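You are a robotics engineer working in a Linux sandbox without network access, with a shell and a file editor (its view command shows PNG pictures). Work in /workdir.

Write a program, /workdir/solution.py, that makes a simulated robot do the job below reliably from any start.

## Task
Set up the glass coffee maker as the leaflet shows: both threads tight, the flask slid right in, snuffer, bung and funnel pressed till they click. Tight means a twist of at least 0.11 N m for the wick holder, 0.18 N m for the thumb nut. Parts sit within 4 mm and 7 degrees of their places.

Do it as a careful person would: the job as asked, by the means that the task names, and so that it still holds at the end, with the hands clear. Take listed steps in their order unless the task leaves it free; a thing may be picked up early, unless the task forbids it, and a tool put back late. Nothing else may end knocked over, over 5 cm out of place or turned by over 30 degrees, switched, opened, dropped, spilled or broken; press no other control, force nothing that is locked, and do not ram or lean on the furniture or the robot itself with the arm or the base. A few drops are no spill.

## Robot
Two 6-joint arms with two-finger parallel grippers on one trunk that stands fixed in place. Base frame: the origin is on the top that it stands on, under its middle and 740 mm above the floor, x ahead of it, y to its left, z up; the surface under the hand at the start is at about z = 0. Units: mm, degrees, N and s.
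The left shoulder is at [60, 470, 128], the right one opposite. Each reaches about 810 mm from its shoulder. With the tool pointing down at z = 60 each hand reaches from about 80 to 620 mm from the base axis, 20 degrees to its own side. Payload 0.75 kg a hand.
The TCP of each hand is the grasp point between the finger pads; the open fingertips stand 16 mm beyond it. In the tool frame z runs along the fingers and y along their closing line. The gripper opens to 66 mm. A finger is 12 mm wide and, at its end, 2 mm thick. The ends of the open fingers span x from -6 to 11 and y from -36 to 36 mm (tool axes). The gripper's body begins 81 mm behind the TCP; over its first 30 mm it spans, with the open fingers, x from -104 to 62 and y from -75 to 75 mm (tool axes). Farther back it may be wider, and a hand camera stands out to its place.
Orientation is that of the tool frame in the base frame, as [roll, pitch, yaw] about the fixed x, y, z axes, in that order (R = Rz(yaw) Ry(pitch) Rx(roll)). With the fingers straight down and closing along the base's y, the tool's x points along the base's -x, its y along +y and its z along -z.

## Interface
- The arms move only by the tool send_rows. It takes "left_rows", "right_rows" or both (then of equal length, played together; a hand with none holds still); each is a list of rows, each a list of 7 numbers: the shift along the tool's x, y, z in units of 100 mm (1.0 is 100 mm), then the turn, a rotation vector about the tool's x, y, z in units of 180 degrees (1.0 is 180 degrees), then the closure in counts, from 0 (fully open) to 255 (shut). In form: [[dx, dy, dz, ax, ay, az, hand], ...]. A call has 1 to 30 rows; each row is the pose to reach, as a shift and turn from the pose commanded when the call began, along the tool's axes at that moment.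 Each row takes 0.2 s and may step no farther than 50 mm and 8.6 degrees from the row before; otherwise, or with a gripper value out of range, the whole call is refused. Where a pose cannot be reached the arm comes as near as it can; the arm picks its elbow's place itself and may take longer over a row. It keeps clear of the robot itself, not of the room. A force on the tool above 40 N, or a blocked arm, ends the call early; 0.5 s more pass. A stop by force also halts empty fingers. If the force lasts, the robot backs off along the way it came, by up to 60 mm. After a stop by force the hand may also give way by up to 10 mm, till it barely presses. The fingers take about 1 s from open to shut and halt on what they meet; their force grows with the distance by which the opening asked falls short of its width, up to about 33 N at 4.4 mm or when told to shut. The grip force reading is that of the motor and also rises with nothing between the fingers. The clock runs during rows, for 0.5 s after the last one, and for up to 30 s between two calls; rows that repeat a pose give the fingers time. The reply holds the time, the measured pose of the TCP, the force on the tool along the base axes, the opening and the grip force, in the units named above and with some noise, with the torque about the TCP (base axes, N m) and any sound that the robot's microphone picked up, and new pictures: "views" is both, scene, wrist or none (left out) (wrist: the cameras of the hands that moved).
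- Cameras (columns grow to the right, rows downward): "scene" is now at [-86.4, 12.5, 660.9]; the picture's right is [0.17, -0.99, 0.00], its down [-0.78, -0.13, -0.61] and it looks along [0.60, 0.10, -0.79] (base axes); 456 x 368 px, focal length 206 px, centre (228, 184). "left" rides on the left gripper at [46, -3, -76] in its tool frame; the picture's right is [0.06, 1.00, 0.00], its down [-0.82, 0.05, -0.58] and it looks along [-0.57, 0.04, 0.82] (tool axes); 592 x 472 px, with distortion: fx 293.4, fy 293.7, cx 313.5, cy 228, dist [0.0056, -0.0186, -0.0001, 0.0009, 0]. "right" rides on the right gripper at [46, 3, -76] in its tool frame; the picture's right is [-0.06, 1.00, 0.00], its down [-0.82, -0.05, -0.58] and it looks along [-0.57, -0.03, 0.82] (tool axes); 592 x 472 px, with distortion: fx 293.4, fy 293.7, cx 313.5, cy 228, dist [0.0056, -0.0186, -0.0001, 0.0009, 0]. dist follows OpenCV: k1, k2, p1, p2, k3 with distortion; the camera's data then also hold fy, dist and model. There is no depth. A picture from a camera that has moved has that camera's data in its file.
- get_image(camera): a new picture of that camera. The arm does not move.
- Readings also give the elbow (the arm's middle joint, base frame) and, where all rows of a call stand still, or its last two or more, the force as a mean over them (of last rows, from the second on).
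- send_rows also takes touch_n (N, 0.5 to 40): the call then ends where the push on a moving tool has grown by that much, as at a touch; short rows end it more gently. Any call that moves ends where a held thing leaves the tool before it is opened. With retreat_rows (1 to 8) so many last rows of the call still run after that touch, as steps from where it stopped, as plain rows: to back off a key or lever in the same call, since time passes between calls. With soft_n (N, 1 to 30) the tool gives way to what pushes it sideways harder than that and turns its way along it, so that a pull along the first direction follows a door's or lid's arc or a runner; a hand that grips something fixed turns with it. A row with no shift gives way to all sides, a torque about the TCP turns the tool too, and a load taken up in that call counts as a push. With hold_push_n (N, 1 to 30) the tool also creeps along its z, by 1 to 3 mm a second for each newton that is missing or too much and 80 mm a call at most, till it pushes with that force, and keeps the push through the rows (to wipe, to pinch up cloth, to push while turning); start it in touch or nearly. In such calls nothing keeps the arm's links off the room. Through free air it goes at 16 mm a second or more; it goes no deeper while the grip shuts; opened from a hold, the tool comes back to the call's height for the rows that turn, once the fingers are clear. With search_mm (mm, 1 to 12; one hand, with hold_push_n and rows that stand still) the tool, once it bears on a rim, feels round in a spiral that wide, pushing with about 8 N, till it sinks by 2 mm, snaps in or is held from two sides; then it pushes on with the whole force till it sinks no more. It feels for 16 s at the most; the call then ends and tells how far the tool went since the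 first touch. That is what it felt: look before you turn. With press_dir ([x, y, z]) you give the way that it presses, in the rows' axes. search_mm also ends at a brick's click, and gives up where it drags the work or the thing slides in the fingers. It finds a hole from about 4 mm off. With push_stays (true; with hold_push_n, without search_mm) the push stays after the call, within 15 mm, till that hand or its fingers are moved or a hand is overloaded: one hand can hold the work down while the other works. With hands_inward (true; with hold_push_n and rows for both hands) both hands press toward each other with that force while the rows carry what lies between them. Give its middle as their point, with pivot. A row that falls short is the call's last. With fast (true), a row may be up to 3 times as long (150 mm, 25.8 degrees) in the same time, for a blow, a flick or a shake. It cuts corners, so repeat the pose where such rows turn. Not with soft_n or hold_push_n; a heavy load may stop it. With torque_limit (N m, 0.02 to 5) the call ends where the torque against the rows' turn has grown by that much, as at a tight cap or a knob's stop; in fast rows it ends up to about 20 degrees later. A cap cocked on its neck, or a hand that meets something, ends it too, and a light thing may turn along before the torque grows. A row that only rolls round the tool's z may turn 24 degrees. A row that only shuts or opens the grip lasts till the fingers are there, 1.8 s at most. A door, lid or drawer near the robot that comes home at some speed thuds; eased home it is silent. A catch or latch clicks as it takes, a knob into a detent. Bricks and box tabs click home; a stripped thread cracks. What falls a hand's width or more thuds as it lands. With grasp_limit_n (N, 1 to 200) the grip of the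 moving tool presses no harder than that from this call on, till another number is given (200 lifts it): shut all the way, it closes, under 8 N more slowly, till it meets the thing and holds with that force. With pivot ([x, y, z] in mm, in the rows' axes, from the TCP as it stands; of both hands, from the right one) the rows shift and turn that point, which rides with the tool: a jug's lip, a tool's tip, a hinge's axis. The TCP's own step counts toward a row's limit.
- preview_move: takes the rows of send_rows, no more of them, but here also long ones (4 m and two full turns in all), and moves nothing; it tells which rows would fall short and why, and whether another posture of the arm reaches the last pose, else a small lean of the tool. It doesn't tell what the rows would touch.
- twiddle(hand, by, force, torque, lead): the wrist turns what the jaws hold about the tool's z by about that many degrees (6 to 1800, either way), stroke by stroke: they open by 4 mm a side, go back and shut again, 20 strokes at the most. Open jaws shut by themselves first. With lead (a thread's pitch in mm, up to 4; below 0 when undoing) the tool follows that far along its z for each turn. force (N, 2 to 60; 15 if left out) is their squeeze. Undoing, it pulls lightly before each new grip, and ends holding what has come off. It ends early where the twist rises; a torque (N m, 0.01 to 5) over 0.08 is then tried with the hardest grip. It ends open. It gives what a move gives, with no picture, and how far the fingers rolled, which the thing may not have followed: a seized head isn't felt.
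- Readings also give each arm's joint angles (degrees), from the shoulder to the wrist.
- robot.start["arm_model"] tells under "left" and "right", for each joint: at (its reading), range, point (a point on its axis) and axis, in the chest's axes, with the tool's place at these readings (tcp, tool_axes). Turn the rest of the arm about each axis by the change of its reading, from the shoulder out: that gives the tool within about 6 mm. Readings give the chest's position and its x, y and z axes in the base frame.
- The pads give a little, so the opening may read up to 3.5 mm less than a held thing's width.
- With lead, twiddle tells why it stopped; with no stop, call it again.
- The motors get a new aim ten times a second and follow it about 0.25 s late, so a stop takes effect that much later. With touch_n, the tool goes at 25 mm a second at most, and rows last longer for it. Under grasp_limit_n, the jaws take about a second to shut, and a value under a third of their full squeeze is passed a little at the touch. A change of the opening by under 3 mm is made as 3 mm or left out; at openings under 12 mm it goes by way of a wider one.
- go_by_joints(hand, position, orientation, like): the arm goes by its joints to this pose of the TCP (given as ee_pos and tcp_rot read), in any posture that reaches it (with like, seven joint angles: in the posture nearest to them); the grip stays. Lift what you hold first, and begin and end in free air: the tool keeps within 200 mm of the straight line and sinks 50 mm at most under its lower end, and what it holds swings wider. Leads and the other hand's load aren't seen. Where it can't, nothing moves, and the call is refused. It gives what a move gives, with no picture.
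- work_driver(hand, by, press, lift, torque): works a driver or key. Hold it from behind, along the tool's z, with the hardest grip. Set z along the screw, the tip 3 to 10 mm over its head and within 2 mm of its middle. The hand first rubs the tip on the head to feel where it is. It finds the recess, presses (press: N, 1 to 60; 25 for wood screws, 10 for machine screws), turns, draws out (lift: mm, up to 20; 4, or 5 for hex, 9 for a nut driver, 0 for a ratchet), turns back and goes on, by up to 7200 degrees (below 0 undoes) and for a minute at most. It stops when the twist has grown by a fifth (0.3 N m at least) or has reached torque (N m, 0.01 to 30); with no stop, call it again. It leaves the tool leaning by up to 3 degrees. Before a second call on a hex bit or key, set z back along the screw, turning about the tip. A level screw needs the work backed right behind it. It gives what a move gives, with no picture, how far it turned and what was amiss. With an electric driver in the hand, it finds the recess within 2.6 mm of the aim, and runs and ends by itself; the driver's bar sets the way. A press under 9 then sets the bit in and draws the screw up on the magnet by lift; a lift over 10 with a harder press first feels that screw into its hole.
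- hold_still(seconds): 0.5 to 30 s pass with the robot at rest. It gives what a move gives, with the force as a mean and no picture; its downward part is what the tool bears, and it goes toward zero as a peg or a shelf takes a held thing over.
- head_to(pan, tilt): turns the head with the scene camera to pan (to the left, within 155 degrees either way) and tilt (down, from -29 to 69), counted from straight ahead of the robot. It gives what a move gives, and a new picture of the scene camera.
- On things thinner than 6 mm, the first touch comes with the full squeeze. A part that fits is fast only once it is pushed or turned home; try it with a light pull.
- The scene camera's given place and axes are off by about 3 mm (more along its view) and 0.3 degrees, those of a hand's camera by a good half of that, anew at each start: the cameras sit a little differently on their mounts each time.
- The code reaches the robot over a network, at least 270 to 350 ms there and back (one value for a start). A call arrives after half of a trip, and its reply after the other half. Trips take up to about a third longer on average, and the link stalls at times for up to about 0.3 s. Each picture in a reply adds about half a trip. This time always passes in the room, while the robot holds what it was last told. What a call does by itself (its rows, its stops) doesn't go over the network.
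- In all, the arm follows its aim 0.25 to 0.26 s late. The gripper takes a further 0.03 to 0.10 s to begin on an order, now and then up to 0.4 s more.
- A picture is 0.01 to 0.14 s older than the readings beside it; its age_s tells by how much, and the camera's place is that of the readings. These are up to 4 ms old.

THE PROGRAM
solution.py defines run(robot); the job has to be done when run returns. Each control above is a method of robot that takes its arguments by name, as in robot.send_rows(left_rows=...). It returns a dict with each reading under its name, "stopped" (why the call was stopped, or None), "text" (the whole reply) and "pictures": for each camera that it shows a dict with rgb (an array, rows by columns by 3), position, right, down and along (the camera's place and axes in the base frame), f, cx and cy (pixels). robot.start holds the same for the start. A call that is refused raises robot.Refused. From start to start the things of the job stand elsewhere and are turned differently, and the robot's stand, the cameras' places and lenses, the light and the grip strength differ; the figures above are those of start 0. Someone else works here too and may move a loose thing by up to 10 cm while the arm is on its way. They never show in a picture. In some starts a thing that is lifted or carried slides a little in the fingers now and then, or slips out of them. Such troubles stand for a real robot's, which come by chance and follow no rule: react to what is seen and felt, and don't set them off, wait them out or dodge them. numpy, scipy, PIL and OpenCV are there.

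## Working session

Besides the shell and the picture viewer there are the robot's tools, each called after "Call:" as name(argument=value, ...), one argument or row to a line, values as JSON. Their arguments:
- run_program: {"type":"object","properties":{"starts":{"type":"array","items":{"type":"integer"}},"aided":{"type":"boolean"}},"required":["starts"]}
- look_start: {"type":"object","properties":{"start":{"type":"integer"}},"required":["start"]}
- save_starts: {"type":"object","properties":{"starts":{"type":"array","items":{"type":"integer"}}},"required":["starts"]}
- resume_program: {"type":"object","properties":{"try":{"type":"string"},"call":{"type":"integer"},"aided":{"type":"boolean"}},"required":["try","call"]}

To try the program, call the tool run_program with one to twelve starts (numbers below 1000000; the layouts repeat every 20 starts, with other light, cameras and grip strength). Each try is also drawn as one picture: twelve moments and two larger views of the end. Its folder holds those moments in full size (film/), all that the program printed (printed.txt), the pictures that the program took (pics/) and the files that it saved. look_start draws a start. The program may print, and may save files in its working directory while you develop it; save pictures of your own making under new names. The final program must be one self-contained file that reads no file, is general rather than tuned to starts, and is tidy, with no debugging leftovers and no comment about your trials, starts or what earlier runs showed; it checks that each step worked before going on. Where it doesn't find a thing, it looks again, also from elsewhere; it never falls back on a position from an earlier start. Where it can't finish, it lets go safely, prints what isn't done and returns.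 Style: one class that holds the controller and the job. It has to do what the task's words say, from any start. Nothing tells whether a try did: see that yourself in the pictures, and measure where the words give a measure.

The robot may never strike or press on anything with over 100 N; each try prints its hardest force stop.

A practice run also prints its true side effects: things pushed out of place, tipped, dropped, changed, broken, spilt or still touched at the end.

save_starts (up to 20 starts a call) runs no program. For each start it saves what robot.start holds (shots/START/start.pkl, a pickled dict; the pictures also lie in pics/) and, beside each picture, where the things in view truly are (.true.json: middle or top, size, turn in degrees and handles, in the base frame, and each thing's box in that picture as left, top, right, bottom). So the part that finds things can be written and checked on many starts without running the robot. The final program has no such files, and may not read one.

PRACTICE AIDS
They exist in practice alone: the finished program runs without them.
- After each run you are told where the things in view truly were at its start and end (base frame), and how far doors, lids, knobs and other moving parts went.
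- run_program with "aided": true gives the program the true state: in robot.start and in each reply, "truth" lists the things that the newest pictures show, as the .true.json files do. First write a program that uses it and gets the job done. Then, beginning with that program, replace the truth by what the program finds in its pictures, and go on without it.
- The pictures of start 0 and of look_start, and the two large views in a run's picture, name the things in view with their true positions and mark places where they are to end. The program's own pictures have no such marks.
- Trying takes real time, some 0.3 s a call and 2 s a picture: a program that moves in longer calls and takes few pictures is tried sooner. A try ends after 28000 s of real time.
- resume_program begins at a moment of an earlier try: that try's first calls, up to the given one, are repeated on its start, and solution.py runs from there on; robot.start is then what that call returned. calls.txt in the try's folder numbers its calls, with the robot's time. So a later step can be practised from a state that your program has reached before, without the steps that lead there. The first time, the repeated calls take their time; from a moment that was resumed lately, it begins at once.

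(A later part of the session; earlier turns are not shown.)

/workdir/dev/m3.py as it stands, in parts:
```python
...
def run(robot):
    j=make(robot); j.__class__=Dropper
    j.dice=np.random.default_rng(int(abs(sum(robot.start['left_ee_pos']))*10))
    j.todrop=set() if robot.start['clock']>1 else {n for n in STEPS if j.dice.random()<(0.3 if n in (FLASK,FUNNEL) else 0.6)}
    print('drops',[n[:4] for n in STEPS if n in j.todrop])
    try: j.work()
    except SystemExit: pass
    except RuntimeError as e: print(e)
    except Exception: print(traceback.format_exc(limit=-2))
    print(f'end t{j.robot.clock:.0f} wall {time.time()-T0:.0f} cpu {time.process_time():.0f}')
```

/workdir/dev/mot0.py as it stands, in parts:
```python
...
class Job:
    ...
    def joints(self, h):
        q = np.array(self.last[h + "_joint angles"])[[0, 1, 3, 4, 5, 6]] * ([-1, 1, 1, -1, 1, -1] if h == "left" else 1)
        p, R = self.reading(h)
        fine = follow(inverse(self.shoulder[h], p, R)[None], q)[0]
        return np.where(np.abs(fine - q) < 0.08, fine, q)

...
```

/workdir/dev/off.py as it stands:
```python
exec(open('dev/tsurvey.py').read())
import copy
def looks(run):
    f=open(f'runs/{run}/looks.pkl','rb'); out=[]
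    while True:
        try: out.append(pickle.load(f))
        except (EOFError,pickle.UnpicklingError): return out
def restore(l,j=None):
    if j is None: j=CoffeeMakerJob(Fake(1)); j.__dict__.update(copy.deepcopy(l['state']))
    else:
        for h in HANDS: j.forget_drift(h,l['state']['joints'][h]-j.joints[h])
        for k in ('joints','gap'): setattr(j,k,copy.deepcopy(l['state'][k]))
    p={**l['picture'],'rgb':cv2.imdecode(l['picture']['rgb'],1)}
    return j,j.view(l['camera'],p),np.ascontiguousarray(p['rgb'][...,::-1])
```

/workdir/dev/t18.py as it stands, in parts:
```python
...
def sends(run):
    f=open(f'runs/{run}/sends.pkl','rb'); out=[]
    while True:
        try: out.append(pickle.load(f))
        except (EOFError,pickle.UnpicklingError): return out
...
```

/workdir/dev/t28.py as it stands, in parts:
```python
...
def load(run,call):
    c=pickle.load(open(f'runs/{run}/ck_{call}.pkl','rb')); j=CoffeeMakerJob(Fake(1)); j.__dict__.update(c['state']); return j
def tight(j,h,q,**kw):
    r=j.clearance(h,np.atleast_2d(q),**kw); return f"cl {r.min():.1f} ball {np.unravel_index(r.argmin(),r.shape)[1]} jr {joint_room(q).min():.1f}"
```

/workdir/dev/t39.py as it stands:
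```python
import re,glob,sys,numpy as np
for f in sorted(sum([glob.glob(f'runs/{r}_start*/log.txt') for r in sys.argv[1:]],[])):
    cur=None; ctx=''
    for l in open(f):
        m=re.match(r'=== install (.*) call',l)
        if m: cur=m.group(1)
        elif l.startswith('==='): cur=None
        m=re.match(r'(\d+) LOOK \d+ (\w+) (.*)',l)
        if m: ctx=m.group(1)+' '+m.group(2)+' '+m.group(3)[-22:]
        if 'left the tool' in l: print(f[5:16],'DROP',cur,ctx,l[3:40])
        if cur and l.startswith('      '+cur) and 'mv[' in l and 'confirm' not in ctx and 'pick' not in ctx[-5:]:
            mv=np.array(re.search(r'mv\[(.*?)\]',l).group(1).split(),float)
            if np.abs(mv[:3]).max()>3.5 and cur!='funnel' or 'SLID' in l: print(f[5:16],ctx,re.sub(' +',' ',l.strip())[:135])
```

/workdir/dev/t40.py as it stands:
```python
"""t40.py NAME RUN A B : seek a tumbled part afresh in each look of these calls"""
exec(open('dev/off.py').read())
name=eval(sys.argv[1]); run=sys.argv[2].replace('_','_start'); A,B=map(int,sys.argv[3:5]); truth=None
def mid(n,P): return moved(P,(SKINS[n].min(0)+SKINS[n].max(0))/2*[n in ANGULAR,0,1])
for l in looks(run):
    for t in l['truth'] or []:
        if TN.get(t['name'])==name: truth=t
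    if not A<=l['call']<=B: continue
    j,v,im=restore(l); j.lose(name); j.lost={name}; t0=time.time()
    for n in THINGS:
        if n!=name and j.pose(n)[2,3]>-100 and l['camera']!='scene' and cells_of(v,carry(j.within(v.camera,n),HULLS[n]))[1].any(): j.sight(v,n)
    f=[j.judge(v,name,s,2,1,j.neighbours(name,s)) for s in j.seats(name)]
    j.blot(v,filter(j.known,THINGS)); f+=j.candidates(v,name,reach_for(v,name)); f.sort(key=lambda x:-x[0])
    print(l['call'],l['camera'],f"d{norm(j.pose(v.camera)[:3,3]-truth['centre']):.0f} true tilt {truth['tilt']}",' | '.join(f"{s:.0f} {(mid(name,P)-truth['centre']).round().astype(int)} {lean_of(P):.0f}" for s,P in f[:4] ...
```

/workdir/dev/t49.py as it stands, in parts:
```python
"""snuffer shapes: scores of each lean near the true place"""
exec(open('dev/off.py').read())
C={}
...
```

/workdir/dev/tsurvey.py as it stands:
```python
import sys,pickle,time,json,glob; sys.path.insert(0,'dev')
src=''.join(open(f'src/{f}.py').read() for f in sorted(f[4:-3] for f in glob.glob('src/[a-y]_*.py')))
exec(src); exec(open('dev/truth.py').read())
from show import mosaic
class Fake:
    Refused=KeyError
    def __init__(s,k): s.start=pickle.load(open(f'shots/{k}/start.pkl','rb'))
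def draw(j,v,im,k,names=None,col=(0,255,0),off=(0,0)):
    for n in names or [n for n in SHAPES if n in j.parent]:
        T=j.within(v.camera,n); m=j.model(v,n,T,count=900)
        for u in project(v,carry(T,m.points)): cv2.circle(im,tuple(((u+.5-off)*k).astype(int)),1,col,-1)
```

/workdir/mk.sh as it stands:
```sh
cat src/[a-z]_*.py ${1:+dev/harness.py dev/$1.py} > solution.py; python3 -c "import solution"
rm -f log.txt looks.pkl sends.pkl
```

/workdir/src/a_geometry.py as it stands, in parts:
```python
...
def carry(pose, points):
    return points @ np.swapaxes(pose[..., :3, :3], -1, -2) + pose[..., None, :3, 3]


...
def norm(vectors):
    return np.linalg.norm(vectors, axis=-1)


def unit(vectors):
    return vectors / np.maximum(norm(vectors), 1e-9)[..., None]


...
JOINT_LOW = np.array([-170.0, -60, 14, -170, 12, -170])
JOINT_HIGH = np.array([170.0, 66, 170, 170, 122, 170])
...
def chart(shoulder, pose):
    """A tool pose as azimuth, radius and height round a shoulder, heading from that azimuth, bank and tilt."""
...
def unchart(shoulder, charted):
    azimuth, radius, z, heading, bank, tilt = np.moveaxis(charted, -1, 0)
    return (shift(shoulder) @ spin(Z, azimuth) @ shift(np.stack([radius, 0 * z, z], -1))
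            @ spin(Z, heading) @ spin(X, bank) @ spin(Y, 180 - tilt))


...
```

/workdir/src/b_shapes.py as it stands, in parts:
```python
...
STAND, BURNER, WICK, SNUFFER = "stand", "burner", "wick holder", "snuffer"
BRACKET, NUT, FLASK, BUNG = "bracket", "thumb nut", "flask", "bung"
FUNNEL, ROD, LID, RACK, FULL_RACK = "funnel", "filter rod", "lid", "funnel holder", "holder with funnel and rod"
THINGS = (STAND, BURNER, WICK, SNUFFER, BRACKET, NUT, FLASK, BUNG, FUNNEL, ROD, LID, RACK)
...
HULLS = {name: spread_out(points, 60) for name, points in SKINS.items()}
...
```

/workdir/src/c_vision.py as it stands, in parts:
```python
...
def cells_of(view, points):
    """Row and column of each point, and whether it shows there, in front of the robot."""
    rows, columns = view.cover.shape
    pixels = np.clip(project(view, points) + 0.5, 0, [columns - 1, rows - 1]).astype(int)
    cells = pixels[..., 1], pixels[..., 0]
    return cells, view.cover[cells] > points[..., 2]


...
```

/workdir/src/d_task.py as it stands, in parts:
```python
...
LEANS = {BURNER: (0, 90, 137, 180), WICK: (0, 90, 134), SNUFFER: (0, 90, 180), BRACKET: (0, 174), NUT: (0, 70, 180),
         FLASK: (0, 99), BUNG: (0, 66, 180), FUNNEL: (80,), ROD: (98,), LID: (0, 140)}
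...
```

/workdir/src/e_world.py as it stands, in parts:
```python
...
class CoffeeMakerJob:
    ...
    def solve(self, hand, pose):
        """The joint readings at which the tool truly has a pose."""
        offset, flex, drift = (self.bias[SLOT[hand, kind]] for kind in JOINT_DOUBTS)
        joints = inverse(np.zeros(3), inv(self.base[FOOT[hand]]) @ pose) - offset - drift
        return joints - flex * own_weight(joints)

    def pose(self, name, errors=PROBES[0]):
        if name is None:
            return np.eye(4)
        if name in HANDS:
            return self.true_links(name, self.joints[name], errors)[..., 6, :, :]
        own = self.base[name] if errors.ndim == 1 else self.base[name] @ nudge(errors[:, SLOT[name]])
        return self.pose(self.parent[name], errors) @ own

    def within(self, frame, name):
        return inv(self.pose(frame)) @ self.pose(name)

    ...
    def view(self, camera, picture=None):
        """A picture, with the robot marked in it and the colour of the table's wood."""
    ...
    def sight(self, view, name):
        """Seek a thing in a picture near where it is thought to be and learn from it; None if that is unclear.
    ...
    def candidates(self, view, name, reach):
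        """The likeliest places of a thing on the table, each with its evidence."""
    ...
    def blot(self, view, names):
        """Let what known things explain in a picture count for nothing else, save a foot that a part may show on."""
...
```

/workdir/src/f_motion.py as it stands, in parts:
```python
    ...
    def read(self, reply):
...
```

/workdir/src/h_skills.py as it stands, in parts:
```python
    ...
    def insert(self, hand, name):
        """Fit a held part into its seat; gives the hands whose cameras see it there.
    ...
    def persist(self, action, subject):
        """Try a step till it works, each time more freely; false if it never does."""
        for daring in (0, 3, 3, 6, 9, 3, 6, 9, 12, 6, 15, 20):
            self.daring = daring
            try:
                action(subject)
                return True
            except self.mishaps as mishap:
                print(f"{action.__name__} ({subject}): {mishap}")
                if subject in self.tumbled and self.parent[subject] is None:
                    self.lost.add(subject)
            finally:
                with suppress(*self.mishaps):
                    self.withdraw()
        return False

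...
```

View /workdir/pics/a.png

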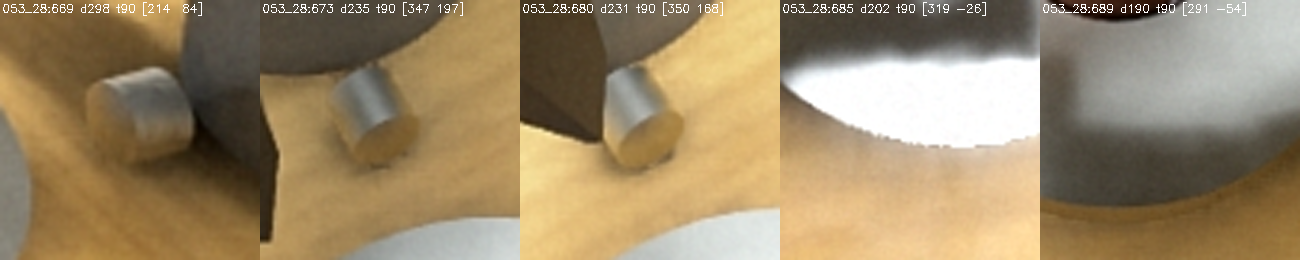

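```bash
cd /workdir && python3 - <<'E'
import sys; sys.path.insert(0,'dev'); from ed import sub
sub('e_world','''        front = np.flatnonzero((outward * unit(eye - spots)).sum(1) > 0.3)
''','''        slant = (outward * unit(eye - spots)).sum(1)
        mirrors_table = (2 * slant[:, None] * outward - unit(eye - spots)) @ (self.pose(view.camera) @ pose)[2, :3] < 0
        front = np.flatnonzero((slant > 0.3) & ~(mirrors_table & (paints == "steel") & (name == SNUFFER)))
''')
E
python3 dev/t40.py SNUFFER 053_26 165 192;  python3 dev/t40.py SNUFFER 053_36 136 142; python3 dev/t40.py SNUFFER 053_28 135 145; python3 dev/t40.py SNUFFER 053_28 669 690;  python3 dev/t40.py SNUFFER 053_21 5 125 | cut -c1-110
```

```text
167 right d304 true tilt 90 4 [-90 266  51] 0 | 0 [-41 182   8] 65 | 0 [ 6 -1  0] 0 | -0 [128 -30   0] 0 2.6s
169 right d156 true tilt 90 21 [ 5 -3  1] 90 | 20 [ 6 -1  1] 90 | 18 [ 5 -1  1] 90 | 7 [-53 181   4] 49 5.0s
173 left d601 true tilt 90 7 [-42 578   6] 106 | 6 [-197  488   10] 11 | 4 [-195  485   12] 36 | 4 [-35 577   4] 121 3.8s
176 right d345 true tilt 90 28 [5 0 0] 90 | 25 [5 1 0] 90 | 9 [2 1 0] 90 | 5 [ 59 287  13] 133 3.3s
178 right d233 true tilt 90 10 [-25 205   9] 86 | 7 [-15 223   0] 94 | 6 [-28 211  12] 60 | 6 [-42 195  27] 63 4.3s
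182 right d181 true tilt 90 15 [-85 269  50] 0 | 7 [-164  250    0] 157 | 4 [-34 446   1] 19 | 3 [-49 447   2] 115 4.4s
185 scene d791 true tilt 90 0 [-87 271  51] 0 0.3s
188 right d350 true tilt 90 25 [6 0 0] 90 | 2 [-55 189   6] 168 | 1 [-57 190   7] 30 | 1 [-80 205   9] 32 2.7s
190 right d225 true tilt 90 7 [-41 193  10] 8 | 5 [-23 210   8] 101 | 5 [-24 205   9] 9 | 5 [-30 243   8] 65 4.8s
138 right d291 true tilt 90 3 [-47 118   6] 118 | 0 [-79 191  51] 0 | 0 [ 143 -155    0] 0 | 0 [143 -74   0] 0 3.0s
140 right d177 true tilt 90 4 [-85 111  -1] 74 | 3 [-50 115  10] 64 | 0 [-82 186  51] 1 | -0 [50 53  0] 0 4.8s
137 right d326 true tilt 180 33 [-5  0 -1] 180 | 32 [-6  0  0] 0 | 3 [ 11 100  20] 65 | 3 [-37 -64  12] 26 2.5s
139 right d160 true tilt 180 28 [-4  0  0] 180 | 18 [-3  0  0] 0 | 5 [-20 117   5] 54 | 5 [-16 108   8] 35 3.9s
142 right d167 true tilt 180 30 [-4  0  0] 180 | 23 [-3  0  1] 0 | 4 [-15 107   8] 61 | 4 [-2 90  8] 33 3.5s
144 right d122 true tilt 180 34 [-4  0  0] 180 | 25 [-4  0  2] 0 | 5 [-10  91   6] 61 | 5 [-10  92   6] 39 4.2s
669 left d298 true tilt 90 16 [-4 -1  0] 90 | 7 [4 4 2] 71 | 6 [3 2 2] 74 | -0 [ 83 -25  50] 0 4.3s
673 right d235 true tilt 90 16 [-3  0  0] 90 | 3 [ 74 -96   9] 6 | 0 [ 86 -35  50] 1 | 0 [-4 -2  0] 0 3.9s
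676 scene d661 true tilt 90 -0 [ 84 -29  50] 0 0.4s
680 right d231 true tilt 90 15 [-4 -1  0] 90 | 12 [-3 -1  0] 90 | 11 [ 1 -2  2] 33 | 8 [ 1 -3  2] 33 4.1s
682 scene d661 true tilt 90 -0 [ 85 -30  51] 0 0.3s
685 left d202 true tilt 90 0 [ 85 -23  51] 0 | 0 [119 159  -7] 5 | 0 [ 94 145  -8] 0 | 0 [110 148  -9] 1 4.0s
687 scene d661 true tilt 90 -0 [ 84 -32  51] 0 0.4s
689 right d190 true tilt 90 0 [ 91 -27  52] 1 | 0 [ 277 -145    0] 0 | 0 [128 134  -7] 5 | 0 [117 125  -8] 2 4.2s
5 left d871 true tilt 0 0 [ -257   321 -4985] 0 0.4s
6 right d468 true tilt 0 0 [ -257   321 -4985] 0 0.2s
8 left d601 true tilt 0 2 [-79 499   2] 60 | 2 [-75 501   2] 30 | 1 [-107  528    0] 0 | 1 [-79 499   0] 0 2.7
11 right d395 true tilt 0 7 [ 92 386  17] 24 | 7 [ 89 388  19] 61 | 7 [-13 243  10] 31 | 3 [-43 243  10] 72 3.
13 right d200 true tilt 0 34 [-2 -2  0] 0 | 0 [100 325  15] 0 | 0 [167   8   0] 0 | 0 [167 -18   0] 0 3.1s
15 right d164 true tilt 0 32 [-2 -2  0] 0 | 0 [ 99 325  15] 0 | 0 [167  25   0] 0 | 0 [150  33   0] 0 2.5s
24 right d178 true tilt 0 36 [-2 -1  0] 0 | 8 [-2 -1 -1] 180 | 0 [ 99 325  15] 0 | 0 [167  24   0] 0 1.8s
28 scene d797 true tilt 0 -10 [101 325  15] 0 0.2s
31 right d389 true tilt 0 6 [-60 210   0] 0 | 4 [ 83 391  17] 126 | 4 [ 53 198   1] 13 | 4 [-61 210   2] 66 2.
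33 right d309 true tilt 0 41 [-4 -3  0] 0 | 26 [-3 -1  0] 90 | 14 [-4 -4  0] 90 | 14 [-3 -3  0] 90 4.8s
35 right d223 true tilt 0 13 [-39 237  12] 107 | 9 [-38 235  16] 60 | 8 [-38 234  11] 27 | 6 [-27 228   9] 117
37 right d189 true tilt 0 3 [ 98 383   5] 169 | 0 [ 92 324  13] 1 | 0 [-16 231   8] 12 | 0 [ 26 162   0] 0 7.3
46 right d200 true tilt 0 13 [-23 228   8] 59 | 7 [-14 231   7] 30 | 7 [-24 227   8] 64 | 3 [ 99 384   6] 172 
48 right d321 true tilt 0 5 [-23 260  21] 64 | 4 [ 76 393   8] 166 | 2 [-66 281  10] 0 | 2 [-26 261  19] 3 5.9
51 left d489 true tilt 0 3 [-66 252   0] 94 | 1 [-99 323   9] 179 | 0 [-66 375   8] 60 | 0 [ 93 322  13] 0 4.8
56 right d314 true tilt 0 7 [-26 260  14] 35 | 6 [ 82 389   1] 120 | 0 [ 96 325  14] 0 | 0 [141 546  -1] 0 5.2
57 left d489 true tilt 0 6 [-69 256   2] 62 | 5 [-69 255   3] 58 | 3 [-68 254   2] 34 | 2 [-63 255   5] 89 4.9
66 right d312 true tilt 0 6 [-25 261  12] 52 | 0 [ 97 326  15] 0 | 0 [148 499  -1] 0 | 0 [137 508   0] 0 6.4s
67 left d488 true tilt 0 4 [-77 371   8] 57 | 4 [-71 265   6] 34 | 2 [-79 277   8] 14 | 0 [-95 345   8] 178 5.
70 right d326 true tilt 0 0 [ 97 326  15] 0 | 0 [ 10 209   0] 0 | 0 [-65 287   9] 0 | 0 [ -2 219   0] 0 5.7s
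71 left d488 true tilt 0 4 [-67 254   2] 58 | 2 [ 68 423   7] 90 | 1 [-97 333   9] 12 | 0 [ 94 324  14] 0 5.7s
77 left d411 true tilt 0 0 [ 99 332  14] 1 | 0 [167  97   0] 0 | 0 [167 122   0] 0 | 0 [167  77   0] 0 4.9s
79 left d397 true tilt 0 0 [ 99 331  13] 1 | 0 [167  62   0] 0 | 0 [167  84   0] 0 | 0 [167 107   0] 0 4.0s
88 left d399 true tilt 0 8 [ 22 328  12] 45 | 3 [ 22 327  11] 32 | 1 [ 19 329  12] 28 | -0 [ 98 331  57] 1 4.9
90 left d385 true tilt 0 2 [-89 308  12] 61 | 0 [-40 327  79] 1 | 0 [168 170   0] 0 | 0 [145 184  -1] 0 6.0s
94 right d273 true tilt 0 1 [-41 485   0] 177 | 0 [-61 251   8] 178 | 0 [-40 320  83] 0 | 0 [166 207   0] 0 7.
100 left d379 true tilt 0 9 [166 205  -1] 90 | 1 [-89 310  12] 59 | 0 [-40 327  58] 2 | 0 [168 171   0] 0 5.1s
101 right d273 true tilt 0 2 [ 83 391   0] 163 | 1 [-41 485   0] 178 | 1 [-57 494   3] 169 | 0 [-39 321  59] 1
110 left d376 true tilt 0 14 [169 170  -1] 90 | 14 [168 204  -2] 90 | 0 [-40 327  49] 1 | 0 [168 171  -1] 0 5.
111 right d273 true tilt 0 3 [-49 233  11] 58 | 1 [-49 232   8] 162 | 1 [-41 485   0] 175 | 0 [-38 321  51] 0 
114 left d389 true tilt 0 15 [168 170  -1] 90 | 4 [ 64 410  11] 139 | 0 [-39 317  51] 0 | 0 [167 171   0] 0 4.
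115 right d274 true tilt 0 4 [-48 234   8] 116 | 1 [ 79 389   2] 168 | 1 [-42 486   0] 174 | 1 [-46 235   8] 1
121 right d171 true tilt 0 32 [-4 -3  0] 0 | 0 [-38 321  51] 0 | 0 [-19 -12   0] 0 | -0 [166  65   0] 0 1.9s
123 right d125 true tilt 0 23 [-3 -3  0] 0 | 0 [-38 321  51] 0 | 0 [-20 -10   0] 0 | 0 [-6 -4  0] 90 2.0s
```

```bash
cd /workdir && cat > dev/t50.py <<'E'
"""first find of the snuffer: true and false scores"""
exec(open('dev/off.py').read())
for run in sys.argv[1:]:
    L=looks(run.replace('_','_start')); good=[]; bad=[]; truth=None
    for l in L:
        for t in l['truth'] or []:
            if TN.get(t['name'])==SNUFFER and truth is None: truth=t
    for l in L[:45]:
        if l['camera']=='scene' or l['state']['parent'][SNUFFER] or l['call']<7 or l['state']['parent'][WICK]==BURNER and l['call']%3: continue
        j,v,im=restore(l); j.lost.add(SNUFFER)
        for n in THINGS:
            if n!=SNUFFER and j.pose(n)[2,3]>-100 and cells_of(v,carry(j.within(v.camera,n),HULLS[n]))[1].any(): j.sight(v,n)
        j.blot(v,filter(j.known,THINGS)); f=j.candidates(v,SNUFFER,380)
        g=[s for s,P in f if norm(P[:2,3]-truth['centre'][:2])<20]; b=[(s,P) for s,P in f if norm(P[:2,3]-truth['centre'][:2])>=20 and s>9]
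        good+=[round(max(g))] if g else []; bad+=[(l['call'],round(s),P[:2,3].round().tolist()) for s,P in b]
    print(run,'good',good,'bad',bad)
E
(python3 dev/t50.py 051_0 051_3 051_7 051_1 050_17 050_10 > /tmp/a.txt 2>&1 &  python3 dev/t50.py 051_5 051_6 051_8 051_9 051_11 051_18 050_4 > /tmp/b.txt 2>&1; wait); cat /tmp/a.txt /tmp/b.txt
```

```text
Still running in the background as job /tmp/bash_jobs.1000/45a92eac89b2 (pid 13582).
```

```bash
cd /workdir && python3 - <<'E'
exec(open('dev/off.py').read())
for run,a,b in (('053_start22',274,330),):
    for l in looks(run):
        if a<=l['call']<=b:
            d={TN.get(t['name']):t for t in l['truth'] or []}; t=d.get(FLASK); s=l['state']
            print(' ',l['call'],l['camera'],t and (t['centre'],t['tilt']))
E
W=150 ./lg 053_start22 277 282 "stand|burner|wick|bracket|thumb|bung|funnel|filter|lid|snuffer"; W=150 ./lg 053_start22 680 690 "stand|burner|wick|bracket|thumb|bung|funnel|filter|lid|snuffer|misfit" | head -24; cat dev/t28.py
```

```text
  277 left ([317.0, 220.0, 102.0], 0)
  281 scene ([-3146.0, -1235.0, -60679.0], 13)
  284 left ([-3146.0, -1235.0, -60679.0], 13)
  288 right None
  290 right None
  293 left None
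  295 left None
  298 right None
  301 left None
  303 left None
  306 right None
  309 left ([-3146.0, -1235.0, -60679.0], 13)
  311 left None
  313 left ([-3146.0, -1235.0, -60679.0], 13)
  316 right ([-3146.0, -1235.0, -60679.0], 13)
  320 left ([-3146.0, -1235.0, -60679.0], 13)
  322 left ([-3146.0, -1235.0, -60679.0], 13)
  326 right None
  329 left None
277 LOOK 70 left fetch/pick/check_load
 flask ok n371 fit0.57 ev28 chi0 d208 mv[ 0.3 -1.2 0.4 -0.4 0.1 -0. ] err[ 7.8 2.3 -0.7] tilt 0.1/0
!!! TEST DROP flask from 44
279 t630 install/fetch l n30 p[286.7 168.1 181.9] F[-1.2 1.8 -0.5] T[0.05 0.02 0.03] g0.0
!!! the flask slipped out of the fingers ['step', 'install', 'fetch', 'go_to_best', 'go_to_best', 'follow', 'drive', 'send', 'send', 'send', 'mind_loa
=== install flask call 279 t630 wall 678 cpu 145
280 t635 seek/haunts/park l n21 p[379.2 405. 406.7] F[ 1.4 -1. 2.3] T[0.03 0.07 0.06] g0.0
 went left chart[-10. 330. 280. 0. 0. 20.] cost 0 cpu 0.0
281 LOOK 71 scene install/seek/haunts
 lost ['flask'] found []
282 t641 install/seek/overlook/grip l n1 p[378.4 405.9 406.8] F[0.8 0.3 0.6] T[-0.01 0.06 0.02] g66.0
680 t2510 seek/overlook/peer r n15 p[ -99.4 -569.3 282.8] F[-1.1 -1.2 -0.3] T[-0.01 0.05 -0.08] g66.0
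 went right chart[-149. 194. 157. -121. 0. -5.] cost 3 cpu 0.0
681 LOOK 210 right seek/overlook/peer
 lost ['flask'] found []
682 t2518 seek/overlook/peer r n30 p[-143. -478.4 258.2] F[ 2. 0.6 -1.8] T[-0.04 0.06 -0.03] g66.0
683 t2522 seek/overlook/peer r n18 p[-165.7 -476.6 280. ] F[ 1. 0.3 -1.5] T[-0.01 0.11 0.03] g66.0
 went right chart[-178. 234. 157. 148. 0. -25.] cost 8 cpu 0.2
684 LOOK 211 right seek/overlook/peer
 lost ['flask'] found []
685 t2526 seek/overlook/peer r n9 p[-150.8 -512.9 286.3] F[0.1 0. 0.9] T[ 0.08 -0.06 -0.06] g66.0
 went right chart[-168. 222. 162. 138. 0. -15.] cost 6 cpu 0.0
686 LOOK 212 right seek/overlook/peer
 lost ['flask'] found []
!!! the flask is nowhere to be seen ['step', 'install', 'seek']
=== install flask call 686 t2526 wall 2017 cpu 654
!!! no clear way for the right arm ['step', 'install', 'seek', 'haunts', 'park', 'go_to_best', 'go_to_best']
=== install flask call 686 t2526 wall 2023 cpu 659
!!! no clear way for the right arm ['step', 'install', 'seek', 'haunts', 'park', 'go_to_best', 'go_to_best']
=== install flask call 686 t2526 wall 2029 cpu 665
!!! no clear way for the right arm ['step', 'install', 'seek', 'haunts', 'park', 'go_to_best', 'go_to_best']
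=== install flask call 686 t2526 wall 2035 cpu 672
!!! no clear way for the right arm ['step', 'install', 'seek', 'haunts', 'park', 'go_to_best', 'go_to_best']
=== install flask call 686 t2526 wall 2042 cpu 678
!!! no clear way for the right arm ['step', 'install', 'seek', 'haunts', 'park', 'go_to_best', 'go_to_best']
exec(open('dev/off.py').read())
def load(run,call):
    c=pickle.load(open(f'runs/{run}/ck_{call}.pkl','rb')); j=CoffeeMakerJob(Fake(1)); j.__dict__.update(c['state']); return j
def tight(j,h,q,**kw):
    r=j.clearance(h,np.atleast_2d(q),**kw); return f"cl {r.min():.1f} ball {np.unravel_index(r.argmin(),r.shape)[1]} jr {joint_room(q).min():.1f}"
```

```bash
cd /workdir; cat /tmp/a.txt /tmp/b.txt; cat > /tmp/x.py <<'E'
exec(open('dev/t28.py').read())
j=load('053_start22',686); h='right'
print(j.sides,j.table.round(),j.joints[h].round(),chart(j.shoulder[h],j.pose(h)).round(),tight(j,h,j.joints[h]),JOINT_LOW,JOINT_HIGH)
c=chart(j.shoulder[h],j.pose(h))
for az in range(-170,20,15):
    d=c.copy(); d[0]=az; d[3]=c[3]+az-c[0]; print(az,tight(j,h,j.solve(h,unchart(j.shoulder[h],d))),end=' | ')
E
python3 /tmp/x.py; grep -n "def chart" -A22 src/a_geometry.py; grep -n "^def inverse" -A22 src/a_geometry.py; grep "went right" runs/053_start22/log.txt | tail -8
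```

```text
051_0 good [] bad []
051_3 good [25] bad []
051_7 good [33, 28, 32, 28] bad [(52, 12, [-63.0, 41.0])]
051_1 good [22, 31] bad []
050_17 good [] bad []
050_10 good [] bad []
051_5 good [36, 33, 31, 19, 30] bad []
051_6 good [24] bad [(32, 13, [-8.0, 107.0]), (50, 10, [-13.0, 109.0]), (54, 9, [-13.0, 109.0])]
051_8 good [38, 20, 32, 24, 33, 32, 33, 29] bad []
051_9 good [27, 28, 29, 31] bad [(73, 13, [-1.0, -74.0])]
051_11 good [0, 36, 25, 31] bad []
051_18 good [23] bad [(126, 12, [-41.0, 73.0])]
050_4 good [25, 23, 27, 34, 33, 30] bad [(120, 12, [664.0, 248.0])]
[-620.  615.] [[  0.   1.   0. 615.]
 [ -1.   0.   0. 400.]
 [  0.  -1.   0. 620.]
 [  1.  -0.   0. 420.]] [-158.  -31.  109.  -11.   95. -129.] [-168.  222.  162.  138.   -0.  -15.] cl 52.1 ball 31 jr 12.2 [-170.  -60.   14. -170.   12. -170.] [170.  66. 170. 170. 122. 170.]
-170 cl 52.4 ball 31 jr 10.8 | -155 cl 17.8 ball 40 jr 22.8 | -140 cl -15.1 ball 43 jr 6.7 | -125 cl -27.3 ball 19 jr -7.8 | -110 cl -58.5 ball 19 jr 11.0 | -95 cl -68.5 ball 19 jr 27.7 | -80 cl -86.4 ball 37 jr 25.5 | -65 cl -87.6 ball 37 jr 22.3 | -50 cl -67.4 ball 28 jr 19.1 | -35 cl -70.7 ball 28 jr 15.9 | -20 cl -34.3 ball 28 jr 13.0 | -5 cl 31.4 ball 31 jr 10.5 | 10 cl 113.2 ball 43 jr 8.4 | 187:def chart(shoulder, pose):
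188-    """A tool pose as azimuth, radius and height round a shoulder, heading from that azimuth, bank and tilt."""
189-    x, y, z = np.moveaxis(pose[..., :3, 3] - shoulder, -1, 0)
190-    azimuth, heading, bank, tilt = np.degrees([
191-        np.arctan2(y, x), np.arctan2(-pose[..., 0, 1], pose[..., 1, 1]),
192-        np.arcsin(pose[..., 2, 1]), np.arctan2(-pose[..., 2, 0], -pose[..., 2, 2])])
193-    return np.stack([azimuth, np.hypot(x, y), z, wrap(heading - azimuth), bank, tilt], -1)
194-
195-
196-def unchart(shoulder, charted):
197-    azimuth, radius, z, heading, bank, tilt = np.moveaxis(charted, -1, 0)
198-    return (shift(shoulder) @ spin(Z, azimuth) @ shift(np.stack([radius, 0 * z, z], -1))
199-            @ spin(Z, heading) @ spin(X, bank) @ spin(Y, 180 - tilt))
200-
201-
202-def hand_pose(point, heading, tilt):
203-    """The tool with its pads at a point, closing level; tilt swings the fingers from straight down toward heading."""
204-    return shift(point) @ spin(Z, heading) @ spin(Y, 180 - np.asarray(tilt, float)) @ inv(PAD)
205-
206-
207-def paired(balls):
208-    """Balls (x, y, z, radius) and their mirror images across y."""
209-    balls = np.array(balls, float)
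168:def inverse(shoulder, pose):
169-    """The joints for a tool pose, elbow up and wrist bent forward."""
170-    wrist = pose[..., :3, 3] - HAND_LENGTH * pose[..., :3, 2] - shoulder
171-    upper, crank = norm(UPPER_ARM), np.arctan2(UPPER_ARM[0], UPPER_ARM[2])
172-    bend = np.arccos(np.clip((norm(wrist) ** 2 - upper ** 2 - FOREARM ** 2) / (2 * upper * FOREARM), -1, 1))
173-    lean = (np.arctan2(norm(wrist[..., :2]), wrist[..., 2]) - crank
174-            - np.arctan2(FOREARM * np.sin(bend), upper + FOREARM * np.cos(bend)))
175-    arm = np.degrees([np.arctan2(wrist[..., 1], wrist[..., 0]), lean, bend + crank])
176-    rest = np.swapaxes(spin(Z, arm[0]) @ spin(Y, arm[1] + arm[2]), -1, -2) @ pose
177-    hand = np.degrees([np.arctan2(rest[..., 1, 2], rest[..., 0, 2]), np.arccos(np.clip(rest[..., 2, 2], -1, 1)),
178-                       np.arctan2(rest[..., 2, 1], -rest[..., 2, 0])])
179-    return np.stack([*arm, *hand], -1)
180-
181-
182-def joint_room(joints):
183-    """Degrees to the nearest end of a joint's range; of the reach that is left, 3 mm count as a degree."""
184-    return np.minimum(np.minimum(joints - JOINT_LOW, JOINT_HIGH - joints).min(-1), (joints[..., 2] - 11) ** 2 / 130)
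185-
186-
187-def chart(shoulder, pose):
188-    """A tool pose as azimuth, radius and height round a shoulder, heading from that azimuth, bank and tilt."""
189-    x, y, z = np.moveaxis(pose[..., :3, 3] - shoulder, -1, 0)
190-    azimuth, heading, bank, tilt = np.degrees([
      went right chart[154. 227. 144. 146.   0.   5.] cost 2 cpu 0.0
      went right chart[-17. 185. 144. -13.   0.   5.] cost 7 cpu 0.4
      went right chart[ -73.  108.  157. -122.    0.  -25.] cost 11 cpu 0.5
      went right chart[-157.  167.  144.  -68.    0.    5.] cost 3 cpu 0.2
      went right chart[-149.  194.  157. -121.    0.   -5.] cost 3 cpu 0.0
      went right chart[-178.  234.  157.  148.    0.  -25.] cost 8 cpu 0.2
      went right chart[-168.  222.  162.  138.    0.  -15.] cost 6 cpu 0.0
      went right chart[ 30. 400. 280.   0.   0.  20.] cost 3 cpu 6.2
```

```bash
cd /workdir && grep -n "JOINT_LOW\b" src/a_geometry.py | head -2; python3 - <<'E'
import sys; sys.path.insert(0,'dev'); from ed import sub
sub('h_skills','''                if subject in self.tumbled and self.parent[subject] is None:
                    self.lost.add(subject)
''','''                if subject in LEANS and self.parent[subject] is None and (subject in self.tumbled or daring >= 6):
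                    self.lost.add(subject)
''')
s=open('dev/m3.py').read()
s=s.replace("(0.3 if n in (FLASK,FUNNEL) else 0.6)","{FLASK:0,FUNNEL:.4,SNUFFER:1,BURNER:.2,LID:.6,BUNG:.6}.get(n,.4)")
open('dev/m3.py','w').write(s)
E
grep -n "JOINT_LOW, JOINT_HIGH =" -A1 src/a_geometry.py; grep -n "^JOINT_" src/a_geometry.py; grep -h "TEST DROP" runs/053*/log.txt | sort | awk '{printf "%s%s ",$4,$NF}'; python3 dev/t39.py 049 050 051 | tail -40
```

```text
123:JOINT_LOW = np.array([-170.0, -60, 14, -170, 12, -170])
184:    return np.minimum(np.minimum(joints - JOINT_LOW, JOINT_HIGH - joints).min(-1), (joints[..., 2] - 11) ** 2 / 130)
121:JOINT_AXES = (Z, Y, Y, Z, Y, Z)
122:JOINT_OFFSETS = shift([(0, 0, 0), (0, 0, 0), UPPER_ARM, (0, 0, FOREARM), (0, 0, 0), (0, 0, 0)])
123:JOINT_LOW = np.array([-170.0, -60, 14, -170, 12, -170])
124:JOINT_HIGH = np.array([170.0, 66, 170, 170, 122, 170])
125:JOINT_EFFORT = np.array([1.0, 1.0, 0.8, 0.5, 0.5, 0.3])
bracket48 bracket74 bung49 burner35 burner44 burner48 burner50 burner58 filter47 filter70 flask43 flask44 lid71 lid73 snuffer62 snuffer66 snuffer71 thumb51 thumb64 thumb69 thumb72 wick44 wick47 wick55 wick72 050_start17 608 right nstall/pick/check_load funnel ok n237 fit0.50 ev15 chi3 d256 mv[-0.5 3. 0.4 1.6 0.3 -0.7] SLID1 err[ 5.6 0.3 -1. ] tilt 1.7/2
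050_start17 684 left line_up/watch/peer filter rod ok n333 fit0.63 ev20 chi14 d151 mv[ 1. 4.9 1.3 2. -0. -0.1] err[ 4.4 -0.6 -0.4] tilt 0.9/0
050_start2/ 38 left install/insert/line_up burner ok n183 fit0.62 ev19 chi13 d248 mv[-1.5 -3.9 -1.3 -0.2 0.8 -0.6] err[7.7 0.2 0.2] tilt 0.6/1
050_start2/ 46 left install/insert/line_up burner ok n190 fit0.61 ev19 chi6 d246 mv[-0.8 -4.3 -1.5 -0.4 0.7 -0.4] err[7.2 0.1 0. ] tilt 0.1/0
050_start2/ 74 right nstall/pick/check_load wick holder ok n274 fit0.71 ev33 chi5 d112 mv[-0.1 -0.1 -5. 0.1 0.4 -0. ] err[6.8 0. 1. ] tilt 0.4/0
050_start2/ DROP bracket 242 right nstall/pick/check_load ~ stopped in row 8 (right hand): the 
050_start3/ 218 left install/insert/line_up snuffer ok n44 fit0.68 ev3 chi2 d184 mv[ 2.8 -3. 0.8 2. 1.9 0.1] SLID3 err[2.2 0. 1.2] tilt 2.5/2
050_start3/ 234 left module>/install/insert snuffer ok n53 fit0.77 ev7 chi1 d148 mv[-0.9 -2.4 -1. -5.7 -1.6 0. ] SLID3 err[ 2. -0.9 -1.5] tilt 6.3/1
050_start3/ 509 left install/insert/line_up flask ok n339 fit0.62 ev28 chi8 d205 mv[-0. 0.3 -5.6 0.3 0. -0. ] SLID1 err[ 2. -0.2 0.1] tilt 0.2/0
050_start3/ DROP funnel 682 right install/pick/confirm ~ stopped in row 5 (right hand): the 
050_start4/ 45 scene install/pick/seek burner ok n72 fit0.74 ev24 chi1 d900 mv[ 12.7 -2.9 -14.6 1. 0.6 0.2] err[2.5 2.2 0.1] tilt 0.2/0
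050_start4/ 67 right install/insert/line_up burner ok n333 fit0.67 ev29 chi8 d190 mv[-1.2 3.7 -1.1 0.5 0.6 0.2] err[ 1.6 1.7 -0.3] tilt 0.4/0
050_start4/ 231 left line_up/watch/peer snuffer ok n66 fit0.83 ev21 chi7 d137 mv[ 4.2 0.9 -0. -0.6 -0.2 0.2] err[2.4 1.1 0. ] tilt 1.6/2
050_start4/ 251 left module>/install/insert snuffer ok n64 fit0.55 ev16 chi7 d154 mv[ 4.2 2.7 2.9 -1. -1.2 0.3] err[ 2.3 0.9 -0.1] tilt 1.0/0
050_start4/ 331 right le>/install/check_load thumb nut ok n163 fit0.68 ev22 chi11 d110 mv[ 0.1 0.2 -3.6 0.9 0. -0.1] err[ 2.2 2.8 -1.5] tilt 0.6/1
050_start7/ 79 left nstall/pick/check_load wick holder ok n270 fit0.62 ev16 chi16 d115 mv[-0.4 0.2 -9.2 0.7 -1. -0.1] err[3.7 1.3 2.2] tilt 1.1/1
050_start7/ DROP wick holder 79 left nstall/pick/check_load ~ stopped in row 15 (left hand): the 
051_start1/ 578 left fetch/pick/check_load funnel ok n230 fit0.53 ev8 chi4 d256 mv[ 0.6 9.2 0.7 2.7 -0.3 -0.4] SLID1 err[-1.5 -0.6 -2.3] tilt 2.8/3
051_start11 317 right _code/<module>/install thumb nut ok n147 fit0.73 ev35 chi3 d151 mv[-0.2 0.8 -3.6 -0.6 -1. -0. ] err[ 1.2 -0.5 -0.9] tilt 0.9/0
051_start11 590 left le>/install/check_load funnel ok n244 fit0.43 ev11 chi8 d253 mv[12. 0.6 1.8 0.1 -3.3 -0.1] SLID1 err[ 1.1 0.3 -1.7] tilt 2.5/3
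051_start11 597 left install/insert/line_up funnel ok n247 fit0.45 ev13 chi3 d253 mv[ 6.4 3.2 0.8 0.8 -1.8 -0.2] SLID1 err[ 1.7 0.4 -1.2] tilt 1.7/2
051_start14 226 left _code/<module>/install snuffer ok n66 fit0.68 ev28 chi4 d259 mv[ 5.9 -3.8 -4.1 -1. 0.4 -0.3] err[3.9 0.8 1.1] tilt 0.8/0
051_start14 520 left _code/<module>/install flask ok n400 fit0.49 ev27 chi1 d242 mv[ 3. 4.3 0.3 1.7 -1.2 0.1] err[ 1.1 2.9 -0.3] tilt 1.7/0
051_start14 537 left fetch/pick/check_load bung ok n337 fit0.61 ev31 chi4 d117 mv[ 0.2 0.5 3.6 -0.2 -0.2 -1.6] err[2.4 1.9 0.8] tilt 0.6/1
051_start19 51 left install/insert/line_up burner ok n156 fit0.69 ev20 chi2 d191 mv[ 0.8 -2. -1. -0.8 0. 0. ] SLID1 err[ 3.7 -0.9 0.6] tilt 1.1/1
051_start19 620 right line_up/watch/peer funnel ok n272 fit0.53 ev17 chi1 d144 mv[-3.2 6.6 -0.1 2.1 1.2 -0.2] SLID1 err[ 4.6 -1.6 0.1] tilt 2.8/2
051_start19 625 left install/insert/line_up funnel ok n201 fit0.46 ev12 chi2 d256 mv[ 2.6 1.2 1.2 -0.1 -1.1 0.1] SLID1 err[ 4.5 -1.1 -0.4] tilt 1.4/2
051_start19 641 left module>/install/insert funnel ok n215 fit0.50 ev11 chi0 d256 mv[ 4.4 4.6 0.9 1.3 -1.2 -0.1] SLID3 err[ 3. -0.6 -0.4] tilt 1.7/2
051_start3/ 220 left module>/install/insert snuffer ok n51 fit0.65 ev8 chi1 d152 mv[ 1.8 0.3 -1.5 1.9 -1.7 -0. ] SLID3 err[ 0.7 -0.6 -2.1] tilt 2.1/1
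051_start3/ DROP bracket 232 right fetch/pick/confirm ~ stopped in row 8 (right hand): the 
051_start5/ 58 right seek/overlook/peer wick holder ok n142 fit0.72 ev32 chi3 d280 mv[ 1.2 -1.1 8.1 0.6 0.5 -0. ] err[ 3.8 -0.3 -0.5] tilt 0.0/0
051_start5/ 651 left module>/install/insert funnel ok n202 fit0.49 ev13 chi0 d265 mv[-7.1 -2.4 0.1 -0.7 1.8 0.2] SLID3 err[ 3.4 0.1 -0.2] tilt 1.5/1
051_start6/ 325 left module>/install/insert thumb nut ok n113 fit0.66 ev11 chi6 d151 mv[-1.4 -3.7 1.1 -0.4 -0.2 0.2] err[4.4 1.5 0.5] tilt 0.1/0
051_start6/ 595 left fetch/pick/check_load funnel ok n243 fit0.53 ev7 chi6 d253 mv[-2.7 1.8 0.3 0.8 1. 0.9] SLID1 err[ 3. 0.7 -1. ] tilt 1.2/1
051_start6/ 609 right line_up/watch/peer funnel ok n292 fit0.53 ev9 chi1 d147 mv[ 1.8 5.1 0.8 1.3 -0.1 0.2] SLID1 err[5. 0.7 0.5] tilt 1.6/1
051_start7/ DROP burner 15 right fetch/pick/confirm ~ stopped in row 6 (right hand): the 
051_start7/ DROP burner 15 right fetch/pick/confirm  the right arm was stopped: stopped i
051_start7/ 875 left _code/<module>/install filter rod ok n200 fit0.66 ev13 chi6 d217 mv[ 0.7 3.9 -1.9 0.8 -0.3 -0. ] err[ 3.6 1. -0.8] tilt 0.3/0
051_start8/ 75 left line_up/watch/peer wick holder ok n94 fit0.61 ev13 chi3 d177 mv[-0.8 -3.6 1. -0.2 0.1 -0. ] err[-4.3 0.2 0.2] tilt 0.7/1
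051_start9/ 573 left le>/install/check_load funnel ok n231 fit0.42 ev11 chi4 d255 mv[ 3.9 4.9 -0.4 1.5 -1.2 -0.5] SLID1 err[ 4.5 -2.8 -1.6] tilt 1.9/1
```

```bash
cd /workdir && sed -i 's/JOINT_LOW = np.array(\[-170.0/JOINT_LOW = np.array([-140.0/; s/JOINT_HIGH = np.array(\[170.0/JOINT_HIGH = np.array([140.0/' src/a_geometry.py && python3 - <<'E'
import pickle,glob,numpy as np
m=[]
for f in glob.glob('runs/05[01]_start*/sends.pkl'):
    g=open(f,'rb'); q=[]
    while True:
        try: q.append(np.abs(pickle.load(g)['orders'][:,0]).max())
        except Exception: break
    m.append(round(max(q)))
print(sorted(m))
E
sh mk.sh m3
```

```text
[61, 69, 73, 79, 100, 101, 102, 104, 107, 108, 108, 109, 110, 110, 118, 118, 132, 141, 142, 145, 145, 145, 146, 150]
```

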